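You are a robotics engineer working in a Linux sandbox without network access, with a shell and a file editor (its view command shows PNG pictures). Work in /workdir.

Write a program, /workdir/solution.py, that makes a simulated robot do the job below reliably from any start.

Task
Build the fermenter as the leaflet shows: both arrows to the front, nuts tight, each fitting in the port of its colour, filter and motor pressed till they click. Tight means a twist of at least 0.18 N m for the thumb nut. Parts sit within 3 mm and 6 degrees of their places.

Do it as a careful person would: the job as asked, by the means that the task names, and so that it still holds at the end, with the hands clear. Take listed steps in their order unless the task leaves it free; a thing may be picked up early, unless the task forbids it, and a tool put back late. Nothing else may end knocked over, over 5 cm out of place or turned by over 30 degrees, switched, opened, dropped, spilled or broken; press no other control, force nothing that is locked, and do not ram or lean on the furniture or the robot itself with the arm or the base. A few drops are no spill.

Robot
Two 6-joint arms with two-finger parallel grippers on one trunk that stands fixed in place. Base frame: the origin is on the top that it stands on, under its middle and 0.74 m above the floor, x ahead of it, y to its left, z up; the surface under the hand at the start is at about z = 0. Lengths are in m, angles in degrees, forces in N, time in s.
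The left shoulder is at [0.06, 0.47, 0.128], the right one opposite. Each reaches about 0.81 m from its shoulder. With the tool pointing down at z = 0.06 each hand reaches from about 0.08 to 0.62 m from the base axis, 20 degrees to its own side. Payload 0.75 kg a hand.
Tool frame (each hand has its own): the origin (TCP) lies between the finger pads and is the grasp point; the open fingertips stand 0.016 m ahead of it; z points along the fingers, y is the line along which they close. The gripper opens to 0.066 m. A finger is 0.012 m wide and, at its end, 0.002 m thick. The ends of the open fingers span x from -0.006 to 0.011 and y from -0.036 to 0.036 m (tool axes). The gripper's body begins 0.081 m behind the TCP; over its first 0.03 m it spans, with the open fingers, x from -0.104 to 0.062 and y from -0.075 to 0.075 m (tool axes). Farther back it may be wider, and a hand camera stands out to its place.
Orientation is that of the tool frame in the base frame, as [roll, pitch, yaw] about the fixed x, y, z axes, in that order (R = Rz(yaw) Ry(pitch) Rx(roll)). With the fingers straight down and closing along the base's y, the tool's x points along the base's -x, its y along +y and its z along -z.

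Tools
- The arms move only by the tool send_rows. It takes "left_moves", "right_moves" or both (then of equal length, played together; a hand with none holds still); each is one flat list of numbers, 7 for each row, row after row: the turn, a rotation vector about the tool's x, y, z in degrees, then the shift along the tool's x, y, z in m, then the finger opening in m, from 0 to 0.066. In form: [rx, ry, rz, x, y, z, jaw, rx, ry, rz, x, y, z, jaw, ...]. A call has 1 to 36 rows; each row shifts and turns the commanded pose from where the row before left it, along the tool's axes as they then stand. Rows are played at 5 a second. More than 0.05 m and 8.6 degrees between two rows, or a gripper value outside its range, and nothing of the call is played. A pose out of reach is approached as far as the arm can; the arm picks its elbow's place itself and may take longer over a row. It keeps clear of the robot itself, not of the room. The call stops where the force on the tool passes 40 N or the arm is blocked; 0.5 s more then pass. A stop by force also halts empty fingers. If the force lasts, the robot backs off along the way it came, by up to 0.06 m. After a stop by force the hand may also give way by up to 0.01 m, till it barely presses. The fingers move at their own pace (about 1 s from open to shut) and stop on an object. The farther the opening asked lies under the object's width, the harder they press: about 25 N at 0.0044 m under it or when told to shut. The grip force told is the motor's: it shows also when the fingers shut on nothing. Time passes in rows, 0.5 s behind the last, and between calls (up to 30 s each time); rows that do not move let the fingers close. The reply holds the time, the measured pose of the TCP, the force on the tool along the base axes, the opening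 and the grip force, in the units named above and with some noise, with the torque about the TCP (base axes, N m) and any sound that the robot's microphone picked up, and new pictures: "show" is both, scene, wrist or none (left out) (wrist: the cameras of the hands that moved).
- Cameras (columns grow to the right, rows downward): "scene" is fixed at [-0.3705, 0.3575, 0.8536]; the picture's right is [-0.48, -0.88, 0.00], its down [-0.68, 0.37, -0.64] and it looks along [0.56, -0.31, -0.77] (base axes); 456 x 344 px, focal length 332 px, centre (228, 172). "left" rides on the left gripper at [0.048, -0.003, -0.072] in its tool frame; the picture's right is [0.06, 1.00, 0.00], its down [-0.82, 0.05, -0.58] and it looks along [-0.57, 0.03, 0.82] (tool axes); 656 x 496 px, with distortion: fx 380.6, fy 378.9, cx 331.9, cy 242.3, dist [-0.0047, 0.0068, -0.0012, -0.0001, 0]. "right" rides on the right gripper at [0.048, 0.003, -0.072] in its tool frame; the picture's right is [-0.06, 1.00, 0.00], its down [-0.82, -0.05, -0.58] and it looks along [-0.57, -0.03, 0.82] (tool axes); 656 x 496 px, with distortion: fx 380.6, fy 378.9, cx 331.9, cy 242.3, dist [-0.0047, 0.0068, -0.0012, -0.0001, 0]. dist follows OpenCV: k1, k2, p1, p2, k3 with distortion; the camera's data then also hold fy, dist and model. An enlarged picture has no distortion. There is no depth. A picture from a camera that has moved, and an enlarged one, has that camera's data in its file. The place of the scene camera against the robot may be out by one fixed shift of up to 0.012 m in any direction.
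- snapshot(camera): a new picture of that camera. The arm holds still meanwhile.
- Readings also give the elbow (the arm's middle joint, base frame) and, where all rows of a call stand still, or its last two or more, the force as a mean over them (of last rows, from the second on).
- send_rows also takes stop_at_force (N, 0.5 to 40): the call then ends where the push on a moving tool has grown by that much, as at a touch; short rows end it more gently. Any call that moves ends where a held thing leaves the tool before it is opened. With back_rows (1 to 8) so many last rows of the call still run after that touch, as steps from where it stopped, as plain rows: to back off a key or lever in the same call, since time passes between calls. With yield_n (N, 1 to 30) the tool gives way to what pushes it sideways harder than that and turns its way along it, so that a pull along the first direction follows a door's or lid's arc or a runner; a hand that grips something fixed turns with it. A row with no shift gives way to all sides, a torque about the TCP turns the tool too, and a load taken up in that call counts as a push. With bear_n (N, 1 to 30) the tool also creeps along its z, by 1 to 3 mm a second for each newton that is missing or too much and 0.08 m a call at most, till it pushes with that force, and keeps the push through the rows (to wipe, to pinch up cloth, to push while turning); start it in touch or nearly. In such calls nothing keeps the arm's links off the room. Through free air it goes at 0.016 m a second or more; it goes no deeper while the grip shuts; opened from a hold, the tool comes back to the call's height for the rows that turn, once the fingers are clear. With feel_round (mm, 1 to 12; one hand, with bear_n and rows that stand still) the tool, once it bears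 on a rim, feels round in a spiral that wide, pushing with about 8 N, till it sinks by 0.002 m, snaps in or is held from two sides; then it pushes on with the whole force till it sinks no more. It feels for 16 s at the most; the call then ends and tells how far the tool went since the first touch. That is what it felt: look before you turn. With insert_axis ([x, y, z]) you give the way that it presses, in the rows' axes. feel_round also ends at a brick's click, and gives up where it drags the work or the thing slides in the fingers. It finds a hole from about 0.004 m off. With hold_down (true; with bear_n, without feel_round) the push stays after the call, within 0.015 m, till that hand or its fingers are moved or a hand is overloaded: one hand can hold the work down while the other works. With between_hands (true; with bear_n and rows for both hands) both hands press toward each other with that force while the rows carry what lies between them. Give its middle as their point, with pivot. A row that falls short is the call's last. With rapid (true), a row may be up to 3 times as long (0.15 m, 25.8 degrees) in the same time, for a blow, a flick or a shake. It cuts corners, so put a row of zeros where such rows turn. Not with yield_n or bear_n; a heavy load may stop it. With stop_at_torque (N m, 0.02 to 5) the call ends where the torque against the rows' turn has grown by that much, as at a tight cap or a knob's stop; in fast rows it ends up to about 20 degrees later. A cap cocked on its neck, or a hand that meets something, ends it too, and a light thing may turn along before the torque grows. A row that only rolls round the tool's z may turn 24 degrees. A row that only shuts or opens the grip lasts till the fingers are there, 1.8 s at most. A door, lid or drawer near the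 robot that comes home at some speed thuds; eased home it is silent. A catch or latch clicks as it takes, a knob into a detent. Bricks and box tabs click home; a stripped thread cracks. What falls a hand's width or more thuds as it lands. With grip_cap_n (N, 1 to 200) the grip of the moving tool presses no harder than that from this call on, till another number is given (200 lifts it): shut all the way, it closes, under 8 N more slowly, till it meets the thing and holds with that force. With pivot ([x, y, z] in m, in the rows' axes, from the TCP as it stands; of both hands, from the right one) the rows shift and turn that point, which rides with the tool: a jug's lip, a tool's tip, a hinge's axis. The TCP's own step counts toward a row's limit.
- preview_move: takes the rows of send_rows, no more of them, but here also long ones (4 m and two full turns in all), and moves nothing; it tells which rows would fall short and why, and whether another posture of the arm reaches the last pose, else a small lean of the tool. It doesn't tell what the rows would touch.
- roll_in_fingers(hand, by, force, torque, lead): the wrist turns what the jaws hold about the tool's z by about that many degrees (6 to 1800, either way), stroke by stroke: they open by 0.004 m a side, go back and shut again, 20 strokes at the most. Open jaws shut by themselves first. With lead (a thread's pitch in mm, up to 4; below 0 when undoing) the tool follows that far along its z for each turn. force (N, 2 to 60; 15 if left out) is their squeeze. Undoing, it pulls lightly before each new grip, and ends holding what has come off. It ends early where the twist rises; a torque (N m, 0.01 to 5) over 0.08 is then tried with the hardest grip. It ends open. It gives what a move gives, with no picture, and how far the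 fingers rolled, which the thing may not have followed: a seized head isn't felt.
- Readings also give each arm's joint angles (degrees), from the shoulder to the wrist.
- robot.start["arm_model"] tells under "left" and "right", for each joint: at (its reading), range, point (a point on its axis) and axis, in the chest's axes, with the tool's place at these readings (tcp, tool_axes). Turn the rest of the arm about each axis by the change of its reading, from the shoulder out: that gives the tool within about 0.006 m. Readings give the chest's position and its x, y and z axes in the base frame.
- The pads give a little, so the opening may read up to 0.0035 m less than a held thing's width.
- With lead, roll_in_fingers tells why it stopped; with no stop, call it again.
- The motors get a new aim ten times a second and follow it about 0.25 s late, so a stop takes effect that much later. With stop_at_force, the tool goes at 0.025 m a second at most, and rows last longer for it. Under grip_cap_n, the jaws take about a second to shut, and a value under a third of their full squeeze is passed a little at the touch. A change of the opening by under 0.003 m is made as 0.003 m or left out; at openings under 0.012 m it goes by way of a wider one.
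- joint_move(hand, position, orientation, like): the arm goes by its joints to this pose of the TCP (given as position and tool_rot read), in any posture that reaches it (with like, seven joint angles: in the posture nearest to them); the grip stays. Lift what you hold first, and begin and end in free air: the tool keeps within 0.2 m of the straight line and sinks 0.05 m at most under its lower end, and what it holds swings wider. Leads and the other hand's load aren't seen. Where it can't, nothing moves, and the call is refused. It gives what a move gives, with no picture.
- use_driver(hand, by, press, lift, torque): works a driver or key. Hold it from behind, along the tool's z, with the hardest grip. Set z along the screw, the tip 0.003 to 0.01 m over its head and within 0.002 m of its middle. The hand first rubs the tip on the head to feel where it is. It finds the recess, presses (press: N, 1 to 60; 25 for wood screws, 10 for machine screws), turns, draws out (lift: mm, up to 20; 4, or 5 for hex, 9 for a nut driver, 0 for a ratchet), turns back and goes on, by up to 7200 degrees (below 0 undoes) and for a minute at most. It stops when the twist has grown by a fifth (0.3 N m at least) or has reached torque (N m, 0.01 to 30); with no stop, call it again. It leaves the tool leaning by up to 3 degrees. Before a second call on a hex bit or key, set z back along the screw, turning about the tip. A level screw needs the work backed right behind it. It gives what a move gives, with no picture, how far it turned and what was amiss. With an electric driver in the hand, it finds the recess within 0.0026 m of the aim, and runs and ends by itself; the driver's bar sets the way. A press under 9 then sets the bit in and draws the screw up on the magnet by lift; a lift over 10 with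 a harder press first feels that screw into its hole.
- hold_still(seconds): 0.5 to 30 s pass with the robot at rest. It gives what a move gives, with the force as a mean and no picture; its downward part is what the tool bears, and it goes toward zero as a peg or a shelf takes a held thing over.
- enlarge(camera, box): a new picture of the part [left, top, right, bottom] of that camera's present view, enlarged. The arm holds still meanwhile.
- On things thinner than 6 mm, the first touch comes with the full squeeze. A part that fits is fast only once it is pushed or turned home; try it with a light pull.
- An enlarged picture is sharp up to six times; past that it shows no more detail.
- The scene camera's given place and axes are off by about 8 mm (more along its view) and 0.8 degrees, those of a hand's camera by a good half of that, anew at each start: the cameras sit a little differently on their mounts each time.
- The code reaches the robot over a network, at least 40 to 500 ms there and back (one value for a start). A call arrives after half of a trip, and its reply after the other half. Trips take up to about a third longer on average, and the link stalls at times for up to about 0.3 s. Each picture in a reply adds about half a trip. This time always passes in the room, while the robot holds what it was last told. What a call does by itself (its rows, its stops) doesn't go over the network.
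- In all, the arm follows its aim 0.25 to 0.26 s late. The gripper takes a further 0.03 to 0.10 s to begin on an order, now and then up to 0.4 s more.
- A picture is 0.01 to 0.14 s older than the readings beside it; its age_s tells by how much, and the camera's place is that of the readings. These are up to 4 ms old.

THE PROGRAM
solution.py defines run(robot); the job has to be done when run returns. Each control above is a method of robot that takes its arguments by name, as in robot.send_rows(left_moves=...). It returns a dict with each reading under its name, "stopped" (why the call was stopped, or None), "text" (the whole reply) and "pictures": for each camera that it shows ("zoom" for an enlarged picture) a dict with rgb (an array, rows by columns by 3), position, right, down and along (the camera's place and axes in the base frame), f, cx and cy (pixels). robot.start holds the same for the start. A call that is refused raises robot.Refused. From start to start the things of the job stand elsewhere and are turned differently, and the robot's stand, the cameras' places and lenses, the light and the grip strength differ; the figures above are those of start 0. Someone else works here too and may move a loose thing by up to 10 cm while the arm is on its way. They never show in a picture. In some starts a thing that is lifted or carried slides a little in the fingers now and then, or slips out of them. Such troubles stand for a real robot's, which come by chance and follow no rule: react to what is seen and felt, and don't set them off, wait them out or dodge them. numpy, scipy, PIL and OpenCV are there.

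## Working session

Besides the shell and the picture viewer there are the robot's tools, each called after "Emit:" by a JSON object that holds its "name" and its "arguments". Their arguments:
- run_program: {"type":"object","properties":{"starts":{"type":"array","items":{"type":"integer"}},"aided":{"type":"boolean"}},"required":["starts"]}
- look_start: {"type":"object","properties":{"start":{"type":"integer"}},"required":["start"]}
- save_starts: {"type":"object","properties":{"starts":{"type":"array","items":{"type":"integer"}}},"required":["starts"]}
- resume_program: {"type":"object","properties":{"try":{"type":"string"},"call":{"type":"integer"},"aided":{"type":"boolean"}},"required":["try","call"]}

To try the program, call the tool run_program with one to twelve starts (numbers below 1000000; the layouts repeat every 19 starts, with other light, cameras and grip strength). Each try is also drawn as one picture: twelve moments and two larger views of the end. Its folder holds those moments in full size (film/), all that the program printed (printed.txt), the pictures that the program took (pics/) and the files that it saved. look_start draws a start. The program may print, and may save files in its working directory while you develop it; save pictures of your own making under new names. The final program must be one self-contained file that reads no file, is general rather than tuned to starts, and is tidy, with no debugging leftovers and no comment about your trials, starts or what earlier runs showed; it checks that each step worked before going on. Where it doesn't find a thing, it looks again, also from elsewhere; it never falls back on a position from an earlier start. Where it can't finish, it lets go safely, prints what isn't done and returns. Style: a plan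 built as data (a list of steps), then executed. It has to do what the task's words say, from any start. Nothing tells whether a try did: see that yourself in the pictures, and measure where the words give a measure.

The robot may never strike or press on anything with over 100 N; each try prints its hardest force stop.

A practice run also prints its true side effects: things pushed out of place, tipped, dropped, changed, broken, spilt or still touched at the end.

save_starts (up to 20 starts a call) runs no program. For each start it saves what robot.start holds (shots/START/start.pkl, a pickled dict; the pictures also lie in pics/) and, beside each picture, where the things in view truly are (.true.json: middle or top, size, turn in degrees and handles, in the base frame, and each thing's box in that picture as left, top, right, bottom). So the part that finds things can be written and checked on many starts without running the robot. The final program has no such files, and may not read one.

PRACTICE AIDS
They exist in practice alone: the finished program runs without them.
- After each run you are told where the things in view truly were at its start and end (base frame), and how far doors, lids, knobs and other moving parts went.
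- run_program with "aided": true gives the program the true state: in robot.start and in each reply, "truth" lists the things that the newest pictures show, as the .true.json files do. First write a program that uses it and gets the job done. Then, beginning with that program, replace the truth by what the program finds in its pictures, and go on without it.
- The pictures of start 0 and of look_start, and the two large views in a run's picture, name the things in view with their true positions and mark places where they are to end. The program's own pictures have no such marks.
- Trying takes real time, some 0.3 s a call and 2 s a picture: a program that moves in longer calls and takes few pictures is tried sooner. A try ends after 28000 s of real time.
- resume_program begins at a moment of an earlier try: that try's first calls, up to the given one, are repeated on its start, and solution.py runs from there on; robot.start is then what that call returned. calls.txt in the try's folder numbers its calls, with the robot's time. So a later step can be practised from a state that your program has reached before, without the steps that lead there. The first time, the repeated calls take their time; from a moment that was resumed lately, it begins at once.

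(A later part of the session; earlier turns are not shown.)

Emit:
{"name": "run_program", "arguments": {"starts": [31,32,33,34,35,36,37,38,40,43,45,48], "aided": true}}

```text
start 31: the program ran to its end; ended at 817 s after 449 calls; force stops 19, the hardest at 52 N; side effects: none; picture: runs/027_start31/film.png
truly, at the start (base frame, m): stirrer shaft middle [0.196, 0.166, 0.073], turned -47.0 degrees; head plate middle [0.037, 0.25, 0.017], turned -99.0 degrees; acidity probe middle [0.353, -0.384, 0.082], turned -83.0 degrees; oxygen probe middle [0.346, -0.33, 0.082], turned -83.0 degrees; temperature probe middle [0.29, -0.337, 0.084], turned -83.0 degrees; air pipe middle [0.284, -0.282, 0.079], turned -83.0 degrees; condenser middle [0.339, -0.275, 0.131], turned -83.0 degrees; thumb nut middle [0.151, 0.304, 0.009], turned -18.0 degrees; thumb nut middle [0.201, 0.284, 0.009], turned -112.0 degrees; air filter middle [0.297, -0.391, 0.122], turned 97.0 degrees; stirrer motor middle [0.055, -0.258, 0.018], turned -122.0 degrees; probe holder middle [0.318, -0.333, 0.057], turned -83.0 degrees; reagent jar cap middle [0.548, 0.56, 0.098], turned -75.0 degrees; reagent jar middle [0.548, 0.56, 0.052], turned -75.0 degrees; fermenter stand middle [0.168, -0.05, 0.079], turned -90.0 degrees
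truly, at the end (base frame, m): stirrer shaft middle [0.166, -0.087, 0.109], turned -55.0 degrees; head plate middle [0.167, -0.086, 0.155], turned -90.0 degrees; acidity probe middle [0.353, -0.384, 0.082], turned -83.0 degrees; oxygen probe middle [0.346, -0.33, 0.082], turned -83.0 degrees; temperature probe middle [0.29, -0.337, 0.084], turned -83.0 degrees; air pipe middle [0.284, -0.282, 0.079], turned -83.0 degrees; condenser middle [0.339, -0.275, 0.131], turned -83.0 degrees; thumb nut middle [0.167, -0.163, 0.16], turned 92.0 degrees; thumb nut middle [0.166, -0.007, 0.154], turned 160.0 degrees; air filter middle [0.297, -0.391, 0.122], turned 97.0 degrees; stirrer motor middle [0.055, -0.258, 0.018], turned -122.0 degrees; probe holder middle [0.318, -0.333, 0.057], turned -83.0 degrees; reagent jar middle [0.548, 0.56, 0.052], turned -75.0 degrees
tighten second nut: the right arm does not get where it should
tighten second nut: the second nut does not get tight
tighten second nut: the second nut is not in its seat
tighten second nut: the second nut is nowhere to be seen
tighten second nut: the second nut is nowhere to be seen
Not done: tighten second nut, place red, place blue, place yellow, place green, place condenser, place filter, click filter, place motor, click motor

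start 32: the program ran to its end; ended at 1459 s after 665 calls; force stops 0; side effects: none; picture: runs/027_start32/film.png
truly, at the start (base frame, m): stirrer shaft middle [0.259, 0.384, 0.073], turned 176.0 degrees; head plate middle [0.054, 0.272, 0.017], turned 170.0 degrees; acidity probe middle [0.304, -0.307, 0.082], turned -67.0 degrees; oxygen probe middle [0.283, -0.256, 0.082], turned -67.0 degrees; temperature probe middle [0.231, -0.278, 0.084], turned -67.0 degrees; air pipe middle [0.209, -0.228, 0.079], turned -67.0 degrees; condenser middle [0.261, -0.206, 0.131], turned -67.0 degrees; thumb nut middle [0.188, 0.174, 0.009], turned -106.0 degrees; thumb nut middle [0.337, 0.166, 0.009], turned -173.0 degrees; air filter middle [0.253, -0.329, 0.122], turned 113.0 degrees; stirrer motor middle [0.01, -0.248, 0.018], turned 104.0 degrees; fermenter stand middle [0.168, -0.05, 0.079], turned -90.0 degrees; probe holder middle [0.257, -0.267, 0.057], turned -67.0 degrees; leaflet middle [0.51, 0.163, 0.133], turned -92.0 degrees
truly, at the end (base frame, m): stirrer shaft middle [0.168, -0.05, 0.109], turned 114.0 degrees; head plate middle [0.168, -0.05, 0.155], turned -91.0 degrees; acidity probe middle [0.142, -0.03, 0.124], turned 29.0 degrees; oxygen probe middle [0.14, -0.07, 0.124], turned -90.0 degrees; temperature probe middle [0.179, -0.083, 0.126], turned -13.0 degrees; air pipe middle [0.179, -0.019, 0.121], turned -60.0 degrees; condenser middle [0.201, -0.051, 0.173], turned -41.0 degrees; thumb nut middle [0.168, 0.028, 0.154], turned -175.0 degrees; thumb nut middle [0.168, -0.128, 0.155], turned 35.0 degrees; air filter middle [0.179, -0.019, 0.194], turned -174.0 degrees; stirrer motor middle [0.168, -0.05, 0.204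], turned 88.0 degrees; probe holder middle [0.257, -0.267, 0.057], turned -67.0 degrees; reagent jar cap middle [0.548, 0.56, 0.098], turned -75.0 degrees; reagent jar middle [0.548, 0.56, 0.052], turned -75.0 degrees
The fermenter is built.

start 33: the program ran to its end; ended at 1302 s after 577 calls; force stops 0; side effects: none; picture: runs/027_start33/film.png
truly, at the start (base frame, m): stirrer shaft middle [0.218, 0.132, 0.073], turned 1.0 degrees; head plate middle [0.049, 0.161, 0.017], turned 16.0 degrees; acidity probe middle [0.351, -0.355, 0.082], turned -63.0 degrees; oxygen probe middle [0.326, -0.306, 0.082], turned -63.0 degrees; temperature probe middle [0.276, -0.332, 0.084], turned -63.0 degrees; air pipe middle [0.251, -0.283, 0.079], turned -63.0 degrees; condenser middle [0.301, -0.257, 0.131], turned -63.0 degrees; thumb nut middle [0.038, 0.314, 0.009], turned -43.0 degrees; thumb nut middle [0.27, 0.23, 0.009], turned 177.0 degrees; air filter middle [0.301, -0.381, 0.122], turned 117.0 degrees; stirrer motor middle [0.065, -0.276, 0.018], turned 156.0 degrees; probe holder middle [0.301, -0.319, 0.057], turned -63.0 degrees; reagent jar cap middle [0.548, 0.56, 0.098], turned -75.0 degrees; reagent jar middle [0.548, 0.56, 0.052], turned -75.0 degrees; leaflet middle [0.432, 0.197, 0.133], turned -90.0 degrees; glass slide carton middle [0.548, -0.63, 0.014], turned -83.0 degrees
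truly, at the end (base frame, m): stirrer shaft middle [0.167, -0.049, 0.109], turned -20.0 degrees; head plate middle [0.168, -0.049, 0.155], turned -89.0 degrees; acidity probe middle [0.139, -0.03, 0.124], turned 41.0 degrees; oxygen probe middle [0.14, -0.069, 0.124], turned -89.0 degrees; temperature probe middle [0.178, -0.081, 0.126], turned 20.0 degrees; air pipe middle [0.178, -0.017, 0.121], turned -48.0 degrees; condenser middle [0.202, -0.048, 0.173], turned -29.0 degrees; thumb nut middle [0.168, 0.028, 0.154], turned -81.0 degrees; thumb nut middle [0.168, -0.128, 0.155], turned -33.0 degrees; air filter middle [0.178, -0.017, 0.194], turned -149.0 degrees; stirrer motor middle [0.168, -0.049, 0.204], turned -110.0 degrees; probe holder middle [0.301, -0.319, 0.057], turned -63.0 degrees; leaflet middle [0.432, 0.197, 0.133], turned -90.0 degrees
The fermenter is built.

start 34: the program ran to its end; ended at 1142 s after 591 calls; force stops 0; side effects: none; picture: runs/027_start34/film.png
truly, at the start (base frame, m): stirrer shaft middle [0.283, 0.203, 0.073], turned -88.0 degrees; head plate middle [0.111, 0.234, 0.017], turned 1.0 degrees; acidity probe middle [0.262, -0.325, 0.082], turned -74.0 degrees; oxygen probe middle [0.246, -0.272, 0.082], turned -74.0 degrees; temperature probe middle [0.193, -0.287, 0.084], turned -74.0 degrees; air pipe middle [0.177, -0.235, 0.079], turned -74.0 degrees; condenser middle [0.231, -0.219, 0.131], turned -74.0 degrees; thumb nut middle [0.185, 0.359, 0.009], turned 72.0 degrees; thumb nut middle [0.326, 0.373, 0.009], turned 102.0 degrees; air filter middle [0.208, -0.34, 0.122], turned 106.0 degrees; stirrer motor middle [0.018, -0.292, 0.018], turned 89.0 degrees; probe holder middle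 [0.219, -0.28, 0.057], turned -74.0 degrees; fermenter stand middle [0.168, 0.0, 0.079], turned -90.0 degrees; leaflet middle [0.487, 0.298, 0.133], turned -85.0 degrees
truly, at the end (base frame, m): stirrer shaft middle [0.168, 0.001, 0.109], turned -116.0 degrees; head plate middle [0.167, 0.001, 0.155], turned -90.0 degrees; acidity probe middle [0.14, 0.021, 0.124], turned 20.0 degrees; oxygen probe middle [0.139, -0.019, 0.124], turned -90.0 degrees; temperature probe middle [0.177, -0.032, 0.126], turned -10.0 degrees; air pipe middle [0.178, 0.033, 0.121], turned -58.0 degrees; condenser middle [0.2, 0.001, 0.173], turned -49.0 degrees; thumb nut middle [0.168, -0.078, 0.155], turned 158.0 degrees; thumb nut middle [0.168, 0.078, 0.154], turned 16.0 degrees; air filter middle [0.178, 0.033, 0.194], turned 177.0 degrees; stirrer motor middle [0.167, 0.001, 0.204], turned -96.0 degrees; probe holder middle [0.219, -0.28, 0.057], turned -74.0 degrees; leaflet middle [0.487, 0.298, 0.133], turned -85.0 degrees; glass slide carton middle [0.548, -0.58, 0.014], turned -83.0 degrees
place motor: the motor slipped from the fingers
The fermenter is built.

start 35: the program ran to its end; ended at 1369 s after 651 calls; force stops 0; side effects: none; picture: runs/027_start35/film.png
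truly, at the start (base frame, m): stirrer shaft middle [0.27, 0.136, 0.073], turned 80.0 degrees; head plate middle [0.055, 0.163, 0.017], turned -18.0 degrees; acidity probe middle [0.313, -0.324, 0.082], turned -105.0 degrees; oxygen probe middle [0.327, -0.271, 0.082], turned -105.0 degrees; temperature probe middle [0.273, -0.257, 0.084], turned -105.0 degrees; air pipe middle [0.287, -0.203, 0.079], turned -105.0 degrees; condenser middle [0.341, -0.218, 0.131], turned -105.0 degrees; thumb nut middle [0.222, 0.245, 0.009], turned 103.0 degrees; thumb nut middle [0.309, 0.289, 0.009], turned -165.0 degrees; air filter middle [0.259, -0.31, 0.122], turned 75.0 degrees; stirrer motor middle [0.12, -0.234, 0.018], turned -83.0 degrees; probe holder middle [0.3, -0.264, 0.057], turned -105.0 degrees; reagent jar cap middle [0.548, 0.56, 0.098], turned -75.0 degrees; reagent jar middle [0.548, 0.56, 0.052], turned -75.0 degrees; fermenter stand middle [0.168, -0.05, 0.079], turned -90.0 degrees
truly, at the end (base frame, m): stirrer shaft middle [0.168, -0.05, 0.109], turned 61.0 degrees; head plate middle [0.167, -0.049, 0.155], turned -91.0 degrees; acidity probe middle [0.139, -0.03, 0.124], turned -10.0 degrees; oxygen probe middle [0.14, -0.069, 0.124], turned -99.0 degrees; temperature probe middle [0.177, -0.082, 0.126], turned -30.0 degrees; air pipe middle [0.178, -0.018, 0.121], turned -61.0 degrees; condenser middle [0.202, -0.049, 0.173], turned -70.0 degrees; thumb nut middle [0.168, -0.128, 0.155], turned -117.0 degrees; thumb nut middle [0.167, 0.028, 0.154], turned -175.0 degrees; air filter middle [0.178, -0.018, 0.194], turned 143.0 degrees; stirrer motor middle [0.167, -0.049, 0.204], turned 81.0 degrees; probe holder middle [0.3, -0.264, 0.057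], turned -105.0 degrees; reagent jar cap middle [0.548, 0.56, 0.098], turned -75.0 degrees; reagent jar middle [0.548, 0.56, 0.052], turned -75.0 degrees
place plate: the left arm does not get where it should
The fermenter is built.

start 36: the program ran to its end; ended at 1249 s after 630 calls; force stops 0; side effects: none; picture: runs/027_start36/film.png
truly, at the start (base frame, m): stirrer shaft middle [0.229, 0.133, 0.073], turned -84.0 degrees; head plate middle [0.025, 0.225, 0.017], turned -136.0 degrees; acidity probe middle [0.372, -0.279, 0.082], turned -81.0 degrees; oxygen probe middle [0.363, -0.224, 0.082], turned -81.0 degrees; temperature probe middle [0.308, -0.233, 0.084], turned -81.0 degrees; air pipe middle [0.299, -0.179, 0.079], turned -81.0 degrees; condenser middle [0.354, -0.17, 0.131], turned -81.0 degrees; thumb nut middle [0.18, 0.275, 0.009], turned 91.0 degrees; thumb nut middle [0.261, 0.239, 0.009], turned 140.0 degrees; air filter middle [0.316, -0.288, 0.122], turned 99.0 degrees; stirrer motor middle [0.033, -0.251, 0.018], turned 29.0 degrees; probe holder middle [0.335, -0.229, 0.057], turned -81.0 degrees; reagent jar cap middle [0.548, 0.56, 0.098], turned -75.0 degrees; reagent jar middle [0.548, 0.56, 0.052], turned -75.0 degrees; leaflet middle [0.473, 0.201, 0.133], turned -85.0 degrees; fermenter stand middle [0.168, -0.05, 0.079], turned -90.0 degrees
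truly, at the end (base frame, m): stirrer shaft middle [0.168, -0.05, 0.109], turned -93.0 degrees; head plate middle [0.168, -0.049, 0.155], turned -91.0 degrees; acidity probe middle [0.141, -0.029, 0.124], turned 19.0 degrees; oxygen probe middle [0.14, -0.069, 0.124], turned -89.0 degrees; temperature probe middle [0.179, -0.081, 0.126], turned -11.0 degrees; air pipe middle [0.178, -0.017, 0.121], turned -65.0 degrees; condenser middle [0.202, -0.05, 0.173], turned -81.0 degrees; thumb nut middle [0.168, -0.128, 0.155], turned -141.0 degrees; thumb nut middle [0.168, 0.028, 0.154], turned 49.0 degrees; air filter middle [0.178, -0.017, 0.194], turned 179.0 degrees; stirrer motor middle [0.168, -0.049, 0.204], turned 97.0 degrees; probe holder middle [0.335, -0.229, 0.057], turned -81.0 degrees; reagent jar cap middle [0.548, 0.56, 0.098], turned -75.0 degrees; reagent jar middle [0.548, 0.56, 0.052], turned -75.0 degrees; leaflet middle [0.473, 0.201, 0.133], turned -85.0 degrees
The fermenter is built.

start 37: the program ran to its end; ended at 810 s after 457 calls; force stops 0; side effects: none; picture: runs/027_start37/film.png
truly, at the start (base frame, m): stirrer shaft middle [0.237, 0.17, 0.073], turned -19.0 degrees; head plate middle [0.007, 0.201, 0.017], turned -75.0 degrees; acidity probe middle [0.336, -0.366, 0.082], turned -55.0 degrees; oxygen probe middle [0.305, -0.321, 0.082], turned -55.0 degrees; temperature probe middle [0.259, -0.353, 0.084], turned -55.0 degrees; air pipe middle [0.227, -0.308, 0.079], turned -55.0 degrees; condenser middle [0.273, -0.276, 0.131], turned -55.0 degrees; thumb nut middle [0.153, 0.299, 0.009], turned 162.0 degrees; thumb nut middle [0.242, 0.286, 0.009], turned -148.0 degrees; air filter middle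 [0.291, -0.398, 0.122], turned 125.0 degrees; stirrer motor middle [0.006, -0.214, 0.018], turned -126.0 degrees; reagent jar cap middle [0.548, 0.56, 0.098], turned -75.0 degrees; probe holder middle [0.282, -0.337, 0.057], turned -55.0 degrees; leaflet middle [0.435, 0.264, 0.133], turned -89.0 degrees; reagent jar middle [0.548, 0.56, 0.052], turned -75.0 degrees; glass slide carton middle [0.548, -0.63, 0.014], turned -83.0 degrees
truly, at the end (base frame, m): stirrer shaft middle [0.168, -0.05, 0.109], turned -42.0 degrees; head plate middle [0.168, -0.051, 0.155], turned -90.0 degrees; acidity probe middle [0.336, -0.366, 0.082], turned -55.0 degrees; oxygen probe middle [0.305, -0.321, 0.082], turned -55.0 degrees; temperature probe middle [0.259, -0.353, 0.084], turned -55.0 degrees; air pipe middle [0.227, -0.308, 0.079], turned -55.0 degrees; condenser middle [0.273, -0.276, 0.131], turned -55.0 degrees; thumb nut middle [0.17, -0.122, 0.162], turned -75.0 degrees; thumb nut middle [0.168, 0.028, 0.154], turned 100.0 degrees; air filter middle [0.291, -0.398, 0.122], turned 125.0 degrees; stirrer motor middle [0.006, -0.214, 0.018], turned -126.0 degrees; probe holder middle [0.282, -0.337, 0.057], turned -55.0 degrees; leaflet middle [0.435, 0.264, 0.133], turned -89.0 degrees
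place second nut: the second nut is not in its seat
place second nut: the second nut is nowhere to be seen
place second nut: the second nut is nowhere to be seen
place second nut: the second nut is nowhere to be seen
place second nut: the second nut is nowhere to be seen
Not done: place second nut, tighten second nut, place red, place blue, place yellow, place green, place condenser, place filter, click filter, place motor, click motor

start 38: the program ran to its end; ended at 1161 s after 653 calls; force stops 0; side effects: none; picture: runs/027_start38/film.png
truly, at the start (base frame, m): stirrer shaft middle [0.391, -0.1, 0.073], turned -80.0 degrees; head plate middle [0.039, 0.275, 0.017], turned -65.0 degrees; acidity probe middle [0.261, -0.352, 0.082], turned -69.0 degrees; oxygen probe middle [0.241, -0.3, 0.082], turned -69.0 degrees; temperature probe middle [0.189, -0.32, 0.084], turned -69.0 degrees; condenser middle [0.221, -0.249, 0.131], turned -69.0 degrees; air filter middle [0.209, -0.372, 0.122], turned 111.0 degrees; stirrer motor middle [0.003, -0.227, 0.018], turned 164.0 degrees; probe holder middle [0.215, -0.31, 0.057], turned -69.0 degrees; reagent jar cap middle [0.548, 0.56, 0.098], turned -75.0 degrees; reagent jar middle [0.548, 0.56, 0.052], turned -75.0 degrees; leaflet middle [0.464, 0.237, 0.133], turned -76.0 degrees; fermenter stand middle [0.168, -0.05, 0.079], turned -90.0 degrees; glass slide carton middle [0.548, -0.63, 0.014], turned -83.0 degrees
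truly, at the end (base frame, m): stirrer shaft middle [0.181, -0.076, 0.109], turned -56.0 degrees; head plate middle [0.181, -0.076, 0.155], turned -97.0 degrees; acidity probe middle [0.155, -0.053, 0.124], turned 22.0 degrees; oxygen probe middle [0.151, -0.093, 0.124], turned -107.0 degrees; temperature probe middle [0.188, -0.109, 0.126], turned -9.0 degrees; air pipe middle [0.196, -0.045, 0.121], turned -68.0 degrees; condenser middle [0.215, -0.08, 0.173], turned -48.0 degrees; thumb nut middle [0.19, 0.001, 0.154], turned -45.0 degrees; thumb nut middle [0.172, -0.154, 0.155], turned 14.0 degrees; air filter middle [0.196, -0.045, 0.194], turned -177.0 degrees; stirrer motor middle [0.181, -0.076, 0.204], turned -17.0 degrees; probe holder middle [0.215, -0.311, 0.057], turned -69.0 degrees; leaflet middle [0.464, 0.237, 0.133], turned -76.0 degrees
tighten first nut: the left arm does not get where it should
place motor: the motor is not where it was
The fermenter is built.

start 40: the program ran to its end; ended at 1309 s after 671 calls; force stops 0; side effects: none; picture: runs/027_start40/film.png
truly, at the start (base frame, m): stirrer shaft middle [0.214, 0.162, 0.073], turned 39.0 degrees; head plate middle [0.012, 0.25, 0.017], turned -62.0 degrees; acidity probe middle [0.29, -0.343, 0.082], turned -79.0 degrees; oxygen probe middle [0.28, -0.289, 0.082], turned -79.0 degrees; temperature probe middle [0.225, -0.3, 0.084], turned -79.0 degrees; air pipe middle [0.214, -0.246, 0.079], turned -79.0 degrees; condenser middle [0.269, -0.235, 0.131], turned -79.0 degrees; thumb nut middle [0.16, 0.282, 0.009], turned -53.0 degrees; thumb nut middle [0.219, 0.264, 0.009], turned 89.0 degrees; air filter middle [0.235, -0.354, 0.122], turned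 101.0 degrees; stirrer motor middle [0.02, -0.248, 0.018], turned 19.0 degrees; reagent jar cap middle [0.548, 0.56, 0.098], turned -75.0 degrees; reagent jar middle [0.548, 0.56, 0.052], turned -75.0 degrees; probe holder middle [0.252, -0.294, 0.057], turned -79.0 degrees; glass slide carton middle [0.548, -0.63, 0.014], turned -83.0 degrees; leaflet middle [0.505, 0.166, 0.133], turned -90.0 degrees
truly, at the end (base frame, m): stirrer shaft middle [0.168, -0.05, 0.109], turned 19.0 degrees; head plate middle [0.167, -0.05, 0.155], turned -90.0 degrees; acidity probe middle [0.14, -0.03, 0.124], turned 20.0 degrees; oxygen probe middle [0.14, -0.071, 0.124], turned -89.0 degrees; temperature probe middle [0.178, -0.082, 0.126], turned -8.0 degrees; air pipe middle [0.178, -0.019, 0.121], turned -47.0 degrees; condenser middle [0.202, -0.05, 0.173], turned -48.0 degrees; thumb nut middle [0.168, -0.128, 0.155], turned 96.0 degrees; thumb nut middle [0.168, 0.028, 0.154], turned 19.0 degrees; air filter middle [0.178, -0.019, 0.194], turned -177.0 degrees; stirrer motor middle [0.167, -0.05, 0.204], turned 31.0 degrees; probe holder middle [0.252, -0.295, 0.057], turned -80.0 degrees; reagent jar cap middle [0.548, 0.56, 0.098], turned -75.0 degrees; reagent jar middle [0.548, 0.56, 0.052], turned -75.0 degrees
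The fermenter is built.

start 43: the program ran to its end; ended at 1066 s after 603 calls; force stops 0; side effects: ferm motor is still touched; picture: runs/027_start43/film.png
truly, at the start (base frame, m): stirrer shaft middle [0.191, 0.284, 0.073], turned -65.0 degrees; head plate middle [0.018, 0.277, 0.017], turned -114.0 degrees; acidity probe middle [0.332, -0.281, 0.082], turned -72.0 degrees; oxygen probe middle [0.314, -0.229, 0.082], turned -72.0 degrees; temperature probe middle [0.261, -0.247, 0.084], turned -72.0 degrees; air pipe middle [0.244, -0.195, 0.079], turned -72.0 degrees; condenser middle [0.297, -0.177, 0.131], turned -72.0 degrees; thumb nut middle [0.184, 0.4, 0.009], turned 147.0 degrees; thumb nut middle [0.24, 0.378, 0.009], turned 77.0 degrees; air filter middle [0.278, -0.299, 0.122], turned 108.0 degrees; stirrer motor middle [0.095, -0.184, 0.018], turned 106.0 degrees; probe holder middle [0.288, -0.238, 0.057], turned -72.0 degrees; fermenter stand middle [0.168, 0.05, 0.079], turned -90.0 degrees; leaflet middle [0.452, 0.331, 0.133], turned -76.0 degrees
truly, at the end (base frame, m): stirrer shaft middle [0.168, 0.05, 0.109], turned -94.0 degrees; head plate middle [0.168, 0.051, 0.155], turned -91.0 degrees; acidity probe middle [0.14, 0.071, 0.124], turned -94.0 degrees; oxygen probe middle [0.139, 0.031, 0.124], turned -51.0 degrees; temperature probe middle [0.177, 0.019, 0.126], turned -23.0 degrees; air pipe middle [0.179, 0.084, 0.121], turned 70.0 degrees; condenser middle [0.202, 0.052, 0.173], turned -21.0 degrees; thumb nut middle [0.168, -0.028, 0.155], turned 113.0 degrees; thumb nut middle [0.168, 0.128, 0.154], turned -35.0 degrees; air filter middle [0.179, 0.084, 0.194], turned 178.0 degrees;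 stirrer motor middle [0.095, -0.181, 0.043], turned -46.0 degrees; probe holder middle [0.287, -0.238, 0.057], turned -72.0 degrees; fermenter stand middle [0.168, 0.05, 0.079], turned -90.0 degrees; glass slide carton middle [0.548, -0.53, 0.014], turned -83.0 degrees
place motor: the left arm has no clear way
place motor: the left arm has no clear way
place motor: the left arm has no clear way
place motor: the left arm has no clear way
place motor: the left arm has no clear way
stand_back : the left arm has no clear way
stand_back : the left arm has no clear way
stand_back : the left arm has no clear way
stand_back : the left arm has no clear way
stand_back : the left arm has no clear way
Not done: place motor, click motor

start 45: the program ran to its end; ended at 1144 s after 686 calls; force stops 0; side effects: none; picture: runs/027_start45/film.png
truly, at the start (base frame, m): stirrer shaft middle [0.327, -0.113, 0.073], turned -101.0 degrees; head plate middle [0.163, 0.149, 0.017], turned 3.0 degrees; acidity probe middle [0.265, -0.37, 0.082], turned -114.0 degrees; oxygen probe middle [0.287, -0.32, 0.082], turned -114.0 degrees; temperature probe middle [0.236, -0.297, 0.084], turned -114.0 degrees; air pipe middle [0.258, -0.247, 0.079], turned -114.0 degrees; condenser middle [0.309, -0.269, 0.131], turned -114.0 degrees; thumb nut middle [0.182, 0.303, 0.009], turned 40.0 degrees; thumb nut middle [0.234, 0.348, 0.009], turned -93.0 degrees; air filter middle [0.213, -0.347, 0.122], turned 66.0 degrees; stirrer motor middle [0.075, -0.282, 0.018], turned -161.0 degrees; probe holder middle [0.261, -0.308, 0.057], turned -114.0 degrees; reagent jar cap middle [0.548, 0.56, 0.098], turned -75.0 degrees; leaflet middle [0.463, 0.222, 0.133],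 turned -95.0 degrees; reagent jar middle [0.548, 0.56, 0.052], turned -75.0 degrees
truly, at the end (base frame, m): stirrer shaft middle [0.168, -0.05, 0.109], turned -81.0 degrees; head plate middle [0.169, -0.049, 0.155], turned -90.0 degrees; acidity probe middle [0.142, -0.029, 0.124], turned -11.0 degrees; oxygen probe middle [0.142, -0.069, 0.124], turned -34.0 degrees; temperature probe middle [0.179, -0.081, 0.126], turned -26.0 degrees; air pipe middle [0.18, -0.017, 0.121], turned -82.0 degrees; condenser middle [0.203, -0.049, 0.173], turned -109.0 degrees; thumb nut middle [0.168, 0.028, 0.154], turned -49.0 degrees; thumb nut middle [0.168, -0.128, 0.155], turned 77.0 degrees; air filter middle [0.18, -0.017, 0.194], turned 138.0 degrees; stirrer motor middle [0.075, -0.282, 0.018], turned -161.0 degrees; probe holder middle [0.261, -0.309, 0.057], turned -114.0 degrees; reagent jar cap middle [0.548, 0.56, 0.098], turned -75.0 degrees; leaflet middle [0.463, 0.222, 0.133], turned -95.0 degrees; reagent jar middle [0.548, 0.56, 0.052], turned -75.0 degrees
place motor: the right arm does not get where it should
place motor: the right arm does not get where it should
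place motor: the right arm does not get where it should
place motor: the right arm does not get where it should
place motor: the right arm does not get where it should
Not done: place motor, click motor

start 48: the program ran to its end; ended at 1247 s after 618 calls; force stops 0; side effects: none; picture: runs/027_start48/film.png
truly, at the start (base frame, m): stirrer shaft middle [0.249, 0.254, 0.073], turned -166.0 degrees; head plate middle [0.07, 0.265, 0.017], turned -94.0 degrees; acidity probe middle [0.347, -0.274, 0.082], turned -54.0 degrees; oxygen probe middle [0.315, -0.23, 0.082], turned -54.0 degrees; temperature probe middle [0.269, -0.263, 0.084], turned -54.0 degrees; air pipe middle [0.237, -0.219, 0.079], turned -54.0 degrees; condenser middle [0.282, -0.186, 0.131], turned -54.0 degrees; thumb nut middle [0.273, 0.41, 0.009], turned 63.0 degrees; thumb nut middle [0.216, 0.345, 0.009], turned 149.0 degrees; air filter middle [0.302, -0.307, 0.122], turned 126.0 degrees; stirrer motor middle [0.09, -0.189, 0.018], turned -3.0 degrees; probe holder middle [0.292, -0.246, 0.057], turned -54.0 degrees; fermenter stand middle [0.168, 0.05, 0.079], turned -90.0 degrees; leaflet middle [0.455, 0.292, 0.133], turned -90.0 degrees
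truly, at the end (base frame, m): stirrer shaft middle [0.168, 0.05, 0.109], turned 165.0 degrees; head plate middle [0.169, 0.05, 0.155], turned -90.0 degrees; acidity probe middle [0.142, 0.071, 0.124], turned 148.0 degrees; oxygen probe middle [0.141, 0.03, 0.124], turned -53.0 degrees; temperature probe middle [0.179, 0.018, 0.126], turned 0.0 degrees; air pipe middle [0.179, 0.082, 0.121], turned 75.0 degrees; condenser middle [0.202, 0.051, 0.173], turned -21.0 degrees; thumb nut middle [0.168, 0.128, 0.154], turned -69.0 degrees; thumb nut middle [0.168, -0.028, 0.155], turned -175.0 degrees; air filter middle [0.179, 0.082, 0.194], turned -140.0 degrees; stirrer motor middle [0.169, 0.05, 0.204], turned 130.0 degrees; probe holder middle [0.293, -0.248, 0.057], turned -53.0 degrees; leaflet middle [0.455, 0.292, 0.133], turned -90.0 degrees; reagent jar cap middle [0.548, 0.66, 0.098], turned -75.0 degrees; glass slide carton middle [0.548, -0.53, 0.014], turned -83.0 degrees; reagent jar middle [0.548, 0.66, 0.052], turned -75.0 degrees
place first nut: the first nut slipped from the fingers
The fermenter is built.
```

```bash
cd /workdir; python dev/brief.py 027 "<<\d+ [^T]|JAM" 330 | grep -v stand_back
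```

```text
== 027_start31 449 END t=817 real=984
214 tighten second nut: r.pla 277/310(-3,-3,0) !tqR .24 .19 .20 .20 .09 .08 .06 .08 0.01 .05 0.12 0.04 .16 !253['stops so far: 1, the hardest at 46 N', 'stopped in row 1 (right hand !254['stops so far: 1, the hardest at 46 N'] !255['stops so far: 1, the hardest at 46 N'] !256['stops so far: 1, the hardest at 46 N'] !257['stops s
== 027_start32 665 END t=1458 real=1650
102 place first nut: 12p/l/0 l.fir 75/83(3,0,-1) l.fir 66/82(3,0,0) l.pla 143/144(2,0,1) l.HAND 48/55(3,0,1)[0,1,0,-2,0,0].....ppJAM@125 l.pla 134/138(2,0,1) l.HAND 49/55(3,0,0).......ppJAM@136 l.pla 136/138(2,0,1) l.HAND 50/54(2,0,1)......ppJAM@146 l.pla 131/135(2,0,1) l.HAND 48/54(2,1,1)........pIN l.fir 72/82(3,0,0)
240 place second nut: 19p/l/30 l.sec 67/79(4,-2,0) l.sec 60/66(4,-2,1) l.pla 87/97(2,-1,1) l.HAND 46/57(2,0,2)[0,-11,0,0,0,0].........ppJAM@266 l.pla 53/63(2,-1,1) l.HAND 42/56(2,0,1)......ppJAM@276 l.pla 59/67(3,-1,1) l.HAND 34/50(2,-1,1).........ppJAM@289 l.pla 60/65(2,-1,1) l.HAND 37/56(1,0,0)[0,-3,0,0,0,0]...ppIN l.sec 71/77
== 027_start33 577 END t=1302 real=1549
86 place first nut: 14p/l/10 l.fir 63/81(1,0,-2) l.fir 57/80(1,0,-1) l.pla 175/195(0,1,0) l.HAND 33/54(0,1,-1)[0,1,0,-3,0,0]....ppJAM@102 l.pla 155/169(0,1,1) l.HAND 37/54(0,1,-1)....ppJAM@110 l.pla 170/187(0,1,1) l.HAND 41/56(0,1,0)[0,1,0,-3,0,2].....pIN l.fir 74/82(0,1,-1)
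== 027_start34 591 END t=1142 real=1359
522 place motor: 24p/r/-50 r.mot 106/150(4,-1,0) r.mot 94/129(4,-2,-1) !534['stopped in row 5 (right hand): the held thing left the tool; the com <<534 the motor slipped from the fingers>> loc- loc- loc- loc(4,-1,0) 24p/r/-50 r.mot 99/148(4,0,0) r.mot 101/148(4,0,0) r.mot 74/127(4,0,1) r.mot 76/127(4,0,1) r.pla 0/0(2,1,0) r.pla 
== 027_start35 651 END t=1369 real=1568
65 place plate: 13s/l/-10 l.pla 401/402(-1,0,0) l.pla 344/357(-2,0,0) l.sta 0/0(-4,-2,0) l.sta 0/0(-4,-2,0) l.HAND 189/229(-4,-2,0)........ <<90 the left arm does not get where it should>> l.HAND 194/230(-1,-1,0).pIN 12s/l/-10 l.pla 402/408(-1,-1,0) l.pla 357/369(-1,-1,0) l.sta 0/0(-4,-2,0) l.sta 0/0(-4,-2,0) l.HAND 188/233(-4,-
== 027_start36 630 END t=1249 real=1442
== 027_start37 457 END t=810 real=857
90 place first nut: 13p/l/0 l.fir 69/82(0,2,-1) l.fir 63/82(0,2,0) l.pla 158/163(0,1,0) l.HAND 39/54(0,2,0)....ppJAM@108 l.pla 142/148(0,2,1) l.HAND 44/54(0,2,0)....pIN l.fir 66/82(0,1,0)
205 place second nut: 20p/l/30 l.sec 61/80(0,2,-1) l.sec 59/66(0,2,0) l.pla 117/140(-1,1,1) l.HAND 38/46(-1,0,1)....pppIN l.sec 29/64(0,2,-1) <<230 the second nut is not in its seat>> loc- loc- loc- loc- loc- loc- loc- loc- loc- loc- loc- loc- loc- loc- loc- loc- loc- loc- loc- loc- loc- loc- loc- loc- loc- <<288 the second nut 
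== 027_start38 653 END t=1160 real=1367
125 tighten first nut: l.pla 337/350(-4,-1,0)RRRRRRR !tqR !186['stopped in row 2 (left hand): the held thing left the tool; the comm !198['stops so far: 1', 'stopped in row 2 (left hand): the arm was blocked <<198 the left arm does not get where it should>> !199['stops so far: 1'] !200['stops so far: 1'] !201['stops so far: 1'] 
254 place second nut: 21p/l/30 !255['stops so far: 1'] l.sec 63/80(-3,0,-1) !257['stops so far: 1'] l.sec 66/70(-3,-1,0) !259['stops so far: 1'] !260['stops so far: 1'] !261['stops so far: 1'] !262['stops so far: 1'] !263['stops so far: 1'] !264['stops so far: 1'] !265['stops so far: 1'] !266['stops so far: 1'] l.pla 119/140(-5,
594 place motor: 26T/r/-50 !595['stops so far: 1'] !596['stops so far: 1'] !597['stops so far: 1'] r.mot 65/147(-1,-2,-5) r.mot 67/147(-1,-2,-5) <<598 the motor is not where it was>> !599['stops so far: 1'] !600['stops so far: 1'] !601['stops so far: 1'] loc(-4,-1,0) 24p/r/30 !603['stops so far: 1'] r.mot 119/137(-4,-1,0) !605['
== 027_start40 671 END t=1309 real=1566
95 place first nut: 13p/l/0 l.fir 74/83(-6,2,-1) l.fir 67/82(-6,2,0) l.pla 178/183(-4,2,0) l.HAND 43/57(-5,2,1)...ppJAM@110 l.pla 159/163(-4,2,1) l.HAND 46/57(-4,3,1)...pIN l.fir 75/83(-5,2,0)
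202 place second nut: 20p/l/30 l.sec 71/79(-6,2,-1) l.sec 66/66(-6,2,0) l.pla 118/142(-4,2,1) l.HAND 38/52(-4,4,0)[0,-12,0,-1,0,-1]....ppJAM@220 l.pla 92/102(-4,2,1) l.HAND 37/53(-3,4,0).........pppIN l.sec 73/77(-4,2,-1)
== 027_start43 603 END t=1066 real=1354
212 place second nut: 14p/l/0 l.sec 75/82(11,0,0) l.sec 65/82(11,0,0) l.pla 53/59(12,0,0) l.HAND 45/58(12,0,0).......ppJAM@231 l.pla 54/58(12,0,0) l.HAND 49/57(13,0,0)...pIN l.sec 76/83(12,0,0)
587 place motor: 29T/l/60 l.mot 141/160(14,-1,0) l.mot 139/160(14,-1,0) <<603 the left arm has no clear way>> <<603 the left arm has no clear way>> <<603 the left arm has no clear way>> <<603 the left arm has no clear way>> <<603 the left arm has no clear way>>
== 027_start45 686 END t=1144 real=1315
587 place motor: 27p/r/-50 r.mot 104/151(8,2,-1) r.mot 105/151(8,2,-1) r.mot 97/138(8,2,-1) <<606 the right arm does not get where it should>> 27p/r/-50 r.mot 108/162(8,2,-1) r.mot 108/162(8,2,-1) r.mot 101/142(8,2,-1) <<622 the right arm does not get where it should>> 27p/r/-50 r.mot 103/157(8,2,-1) r.mot 103/157(8,2,-1) r.mot 
== 027_start48 618 END t=1247 real=1452
81 place first nut: 13p/l/0 l.fir 70/83(5,-1,-1) l.fir 74/83(4,-1,0) !92['stopped in row 6 (left hand): the held thing left the tool; the comm <<92 the first nut slipped from the fingers>> loc- loc(3,-1,0) 12p/l/0 l.fir 68/83(4,-1,0) l.fir 69/83(4,-1,0) l.pla 132/140(2,-1,0) l.HAND 44/53(2,-1,0)[0,1,0,-2,0,0].....pIN l.fir 75/82
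```

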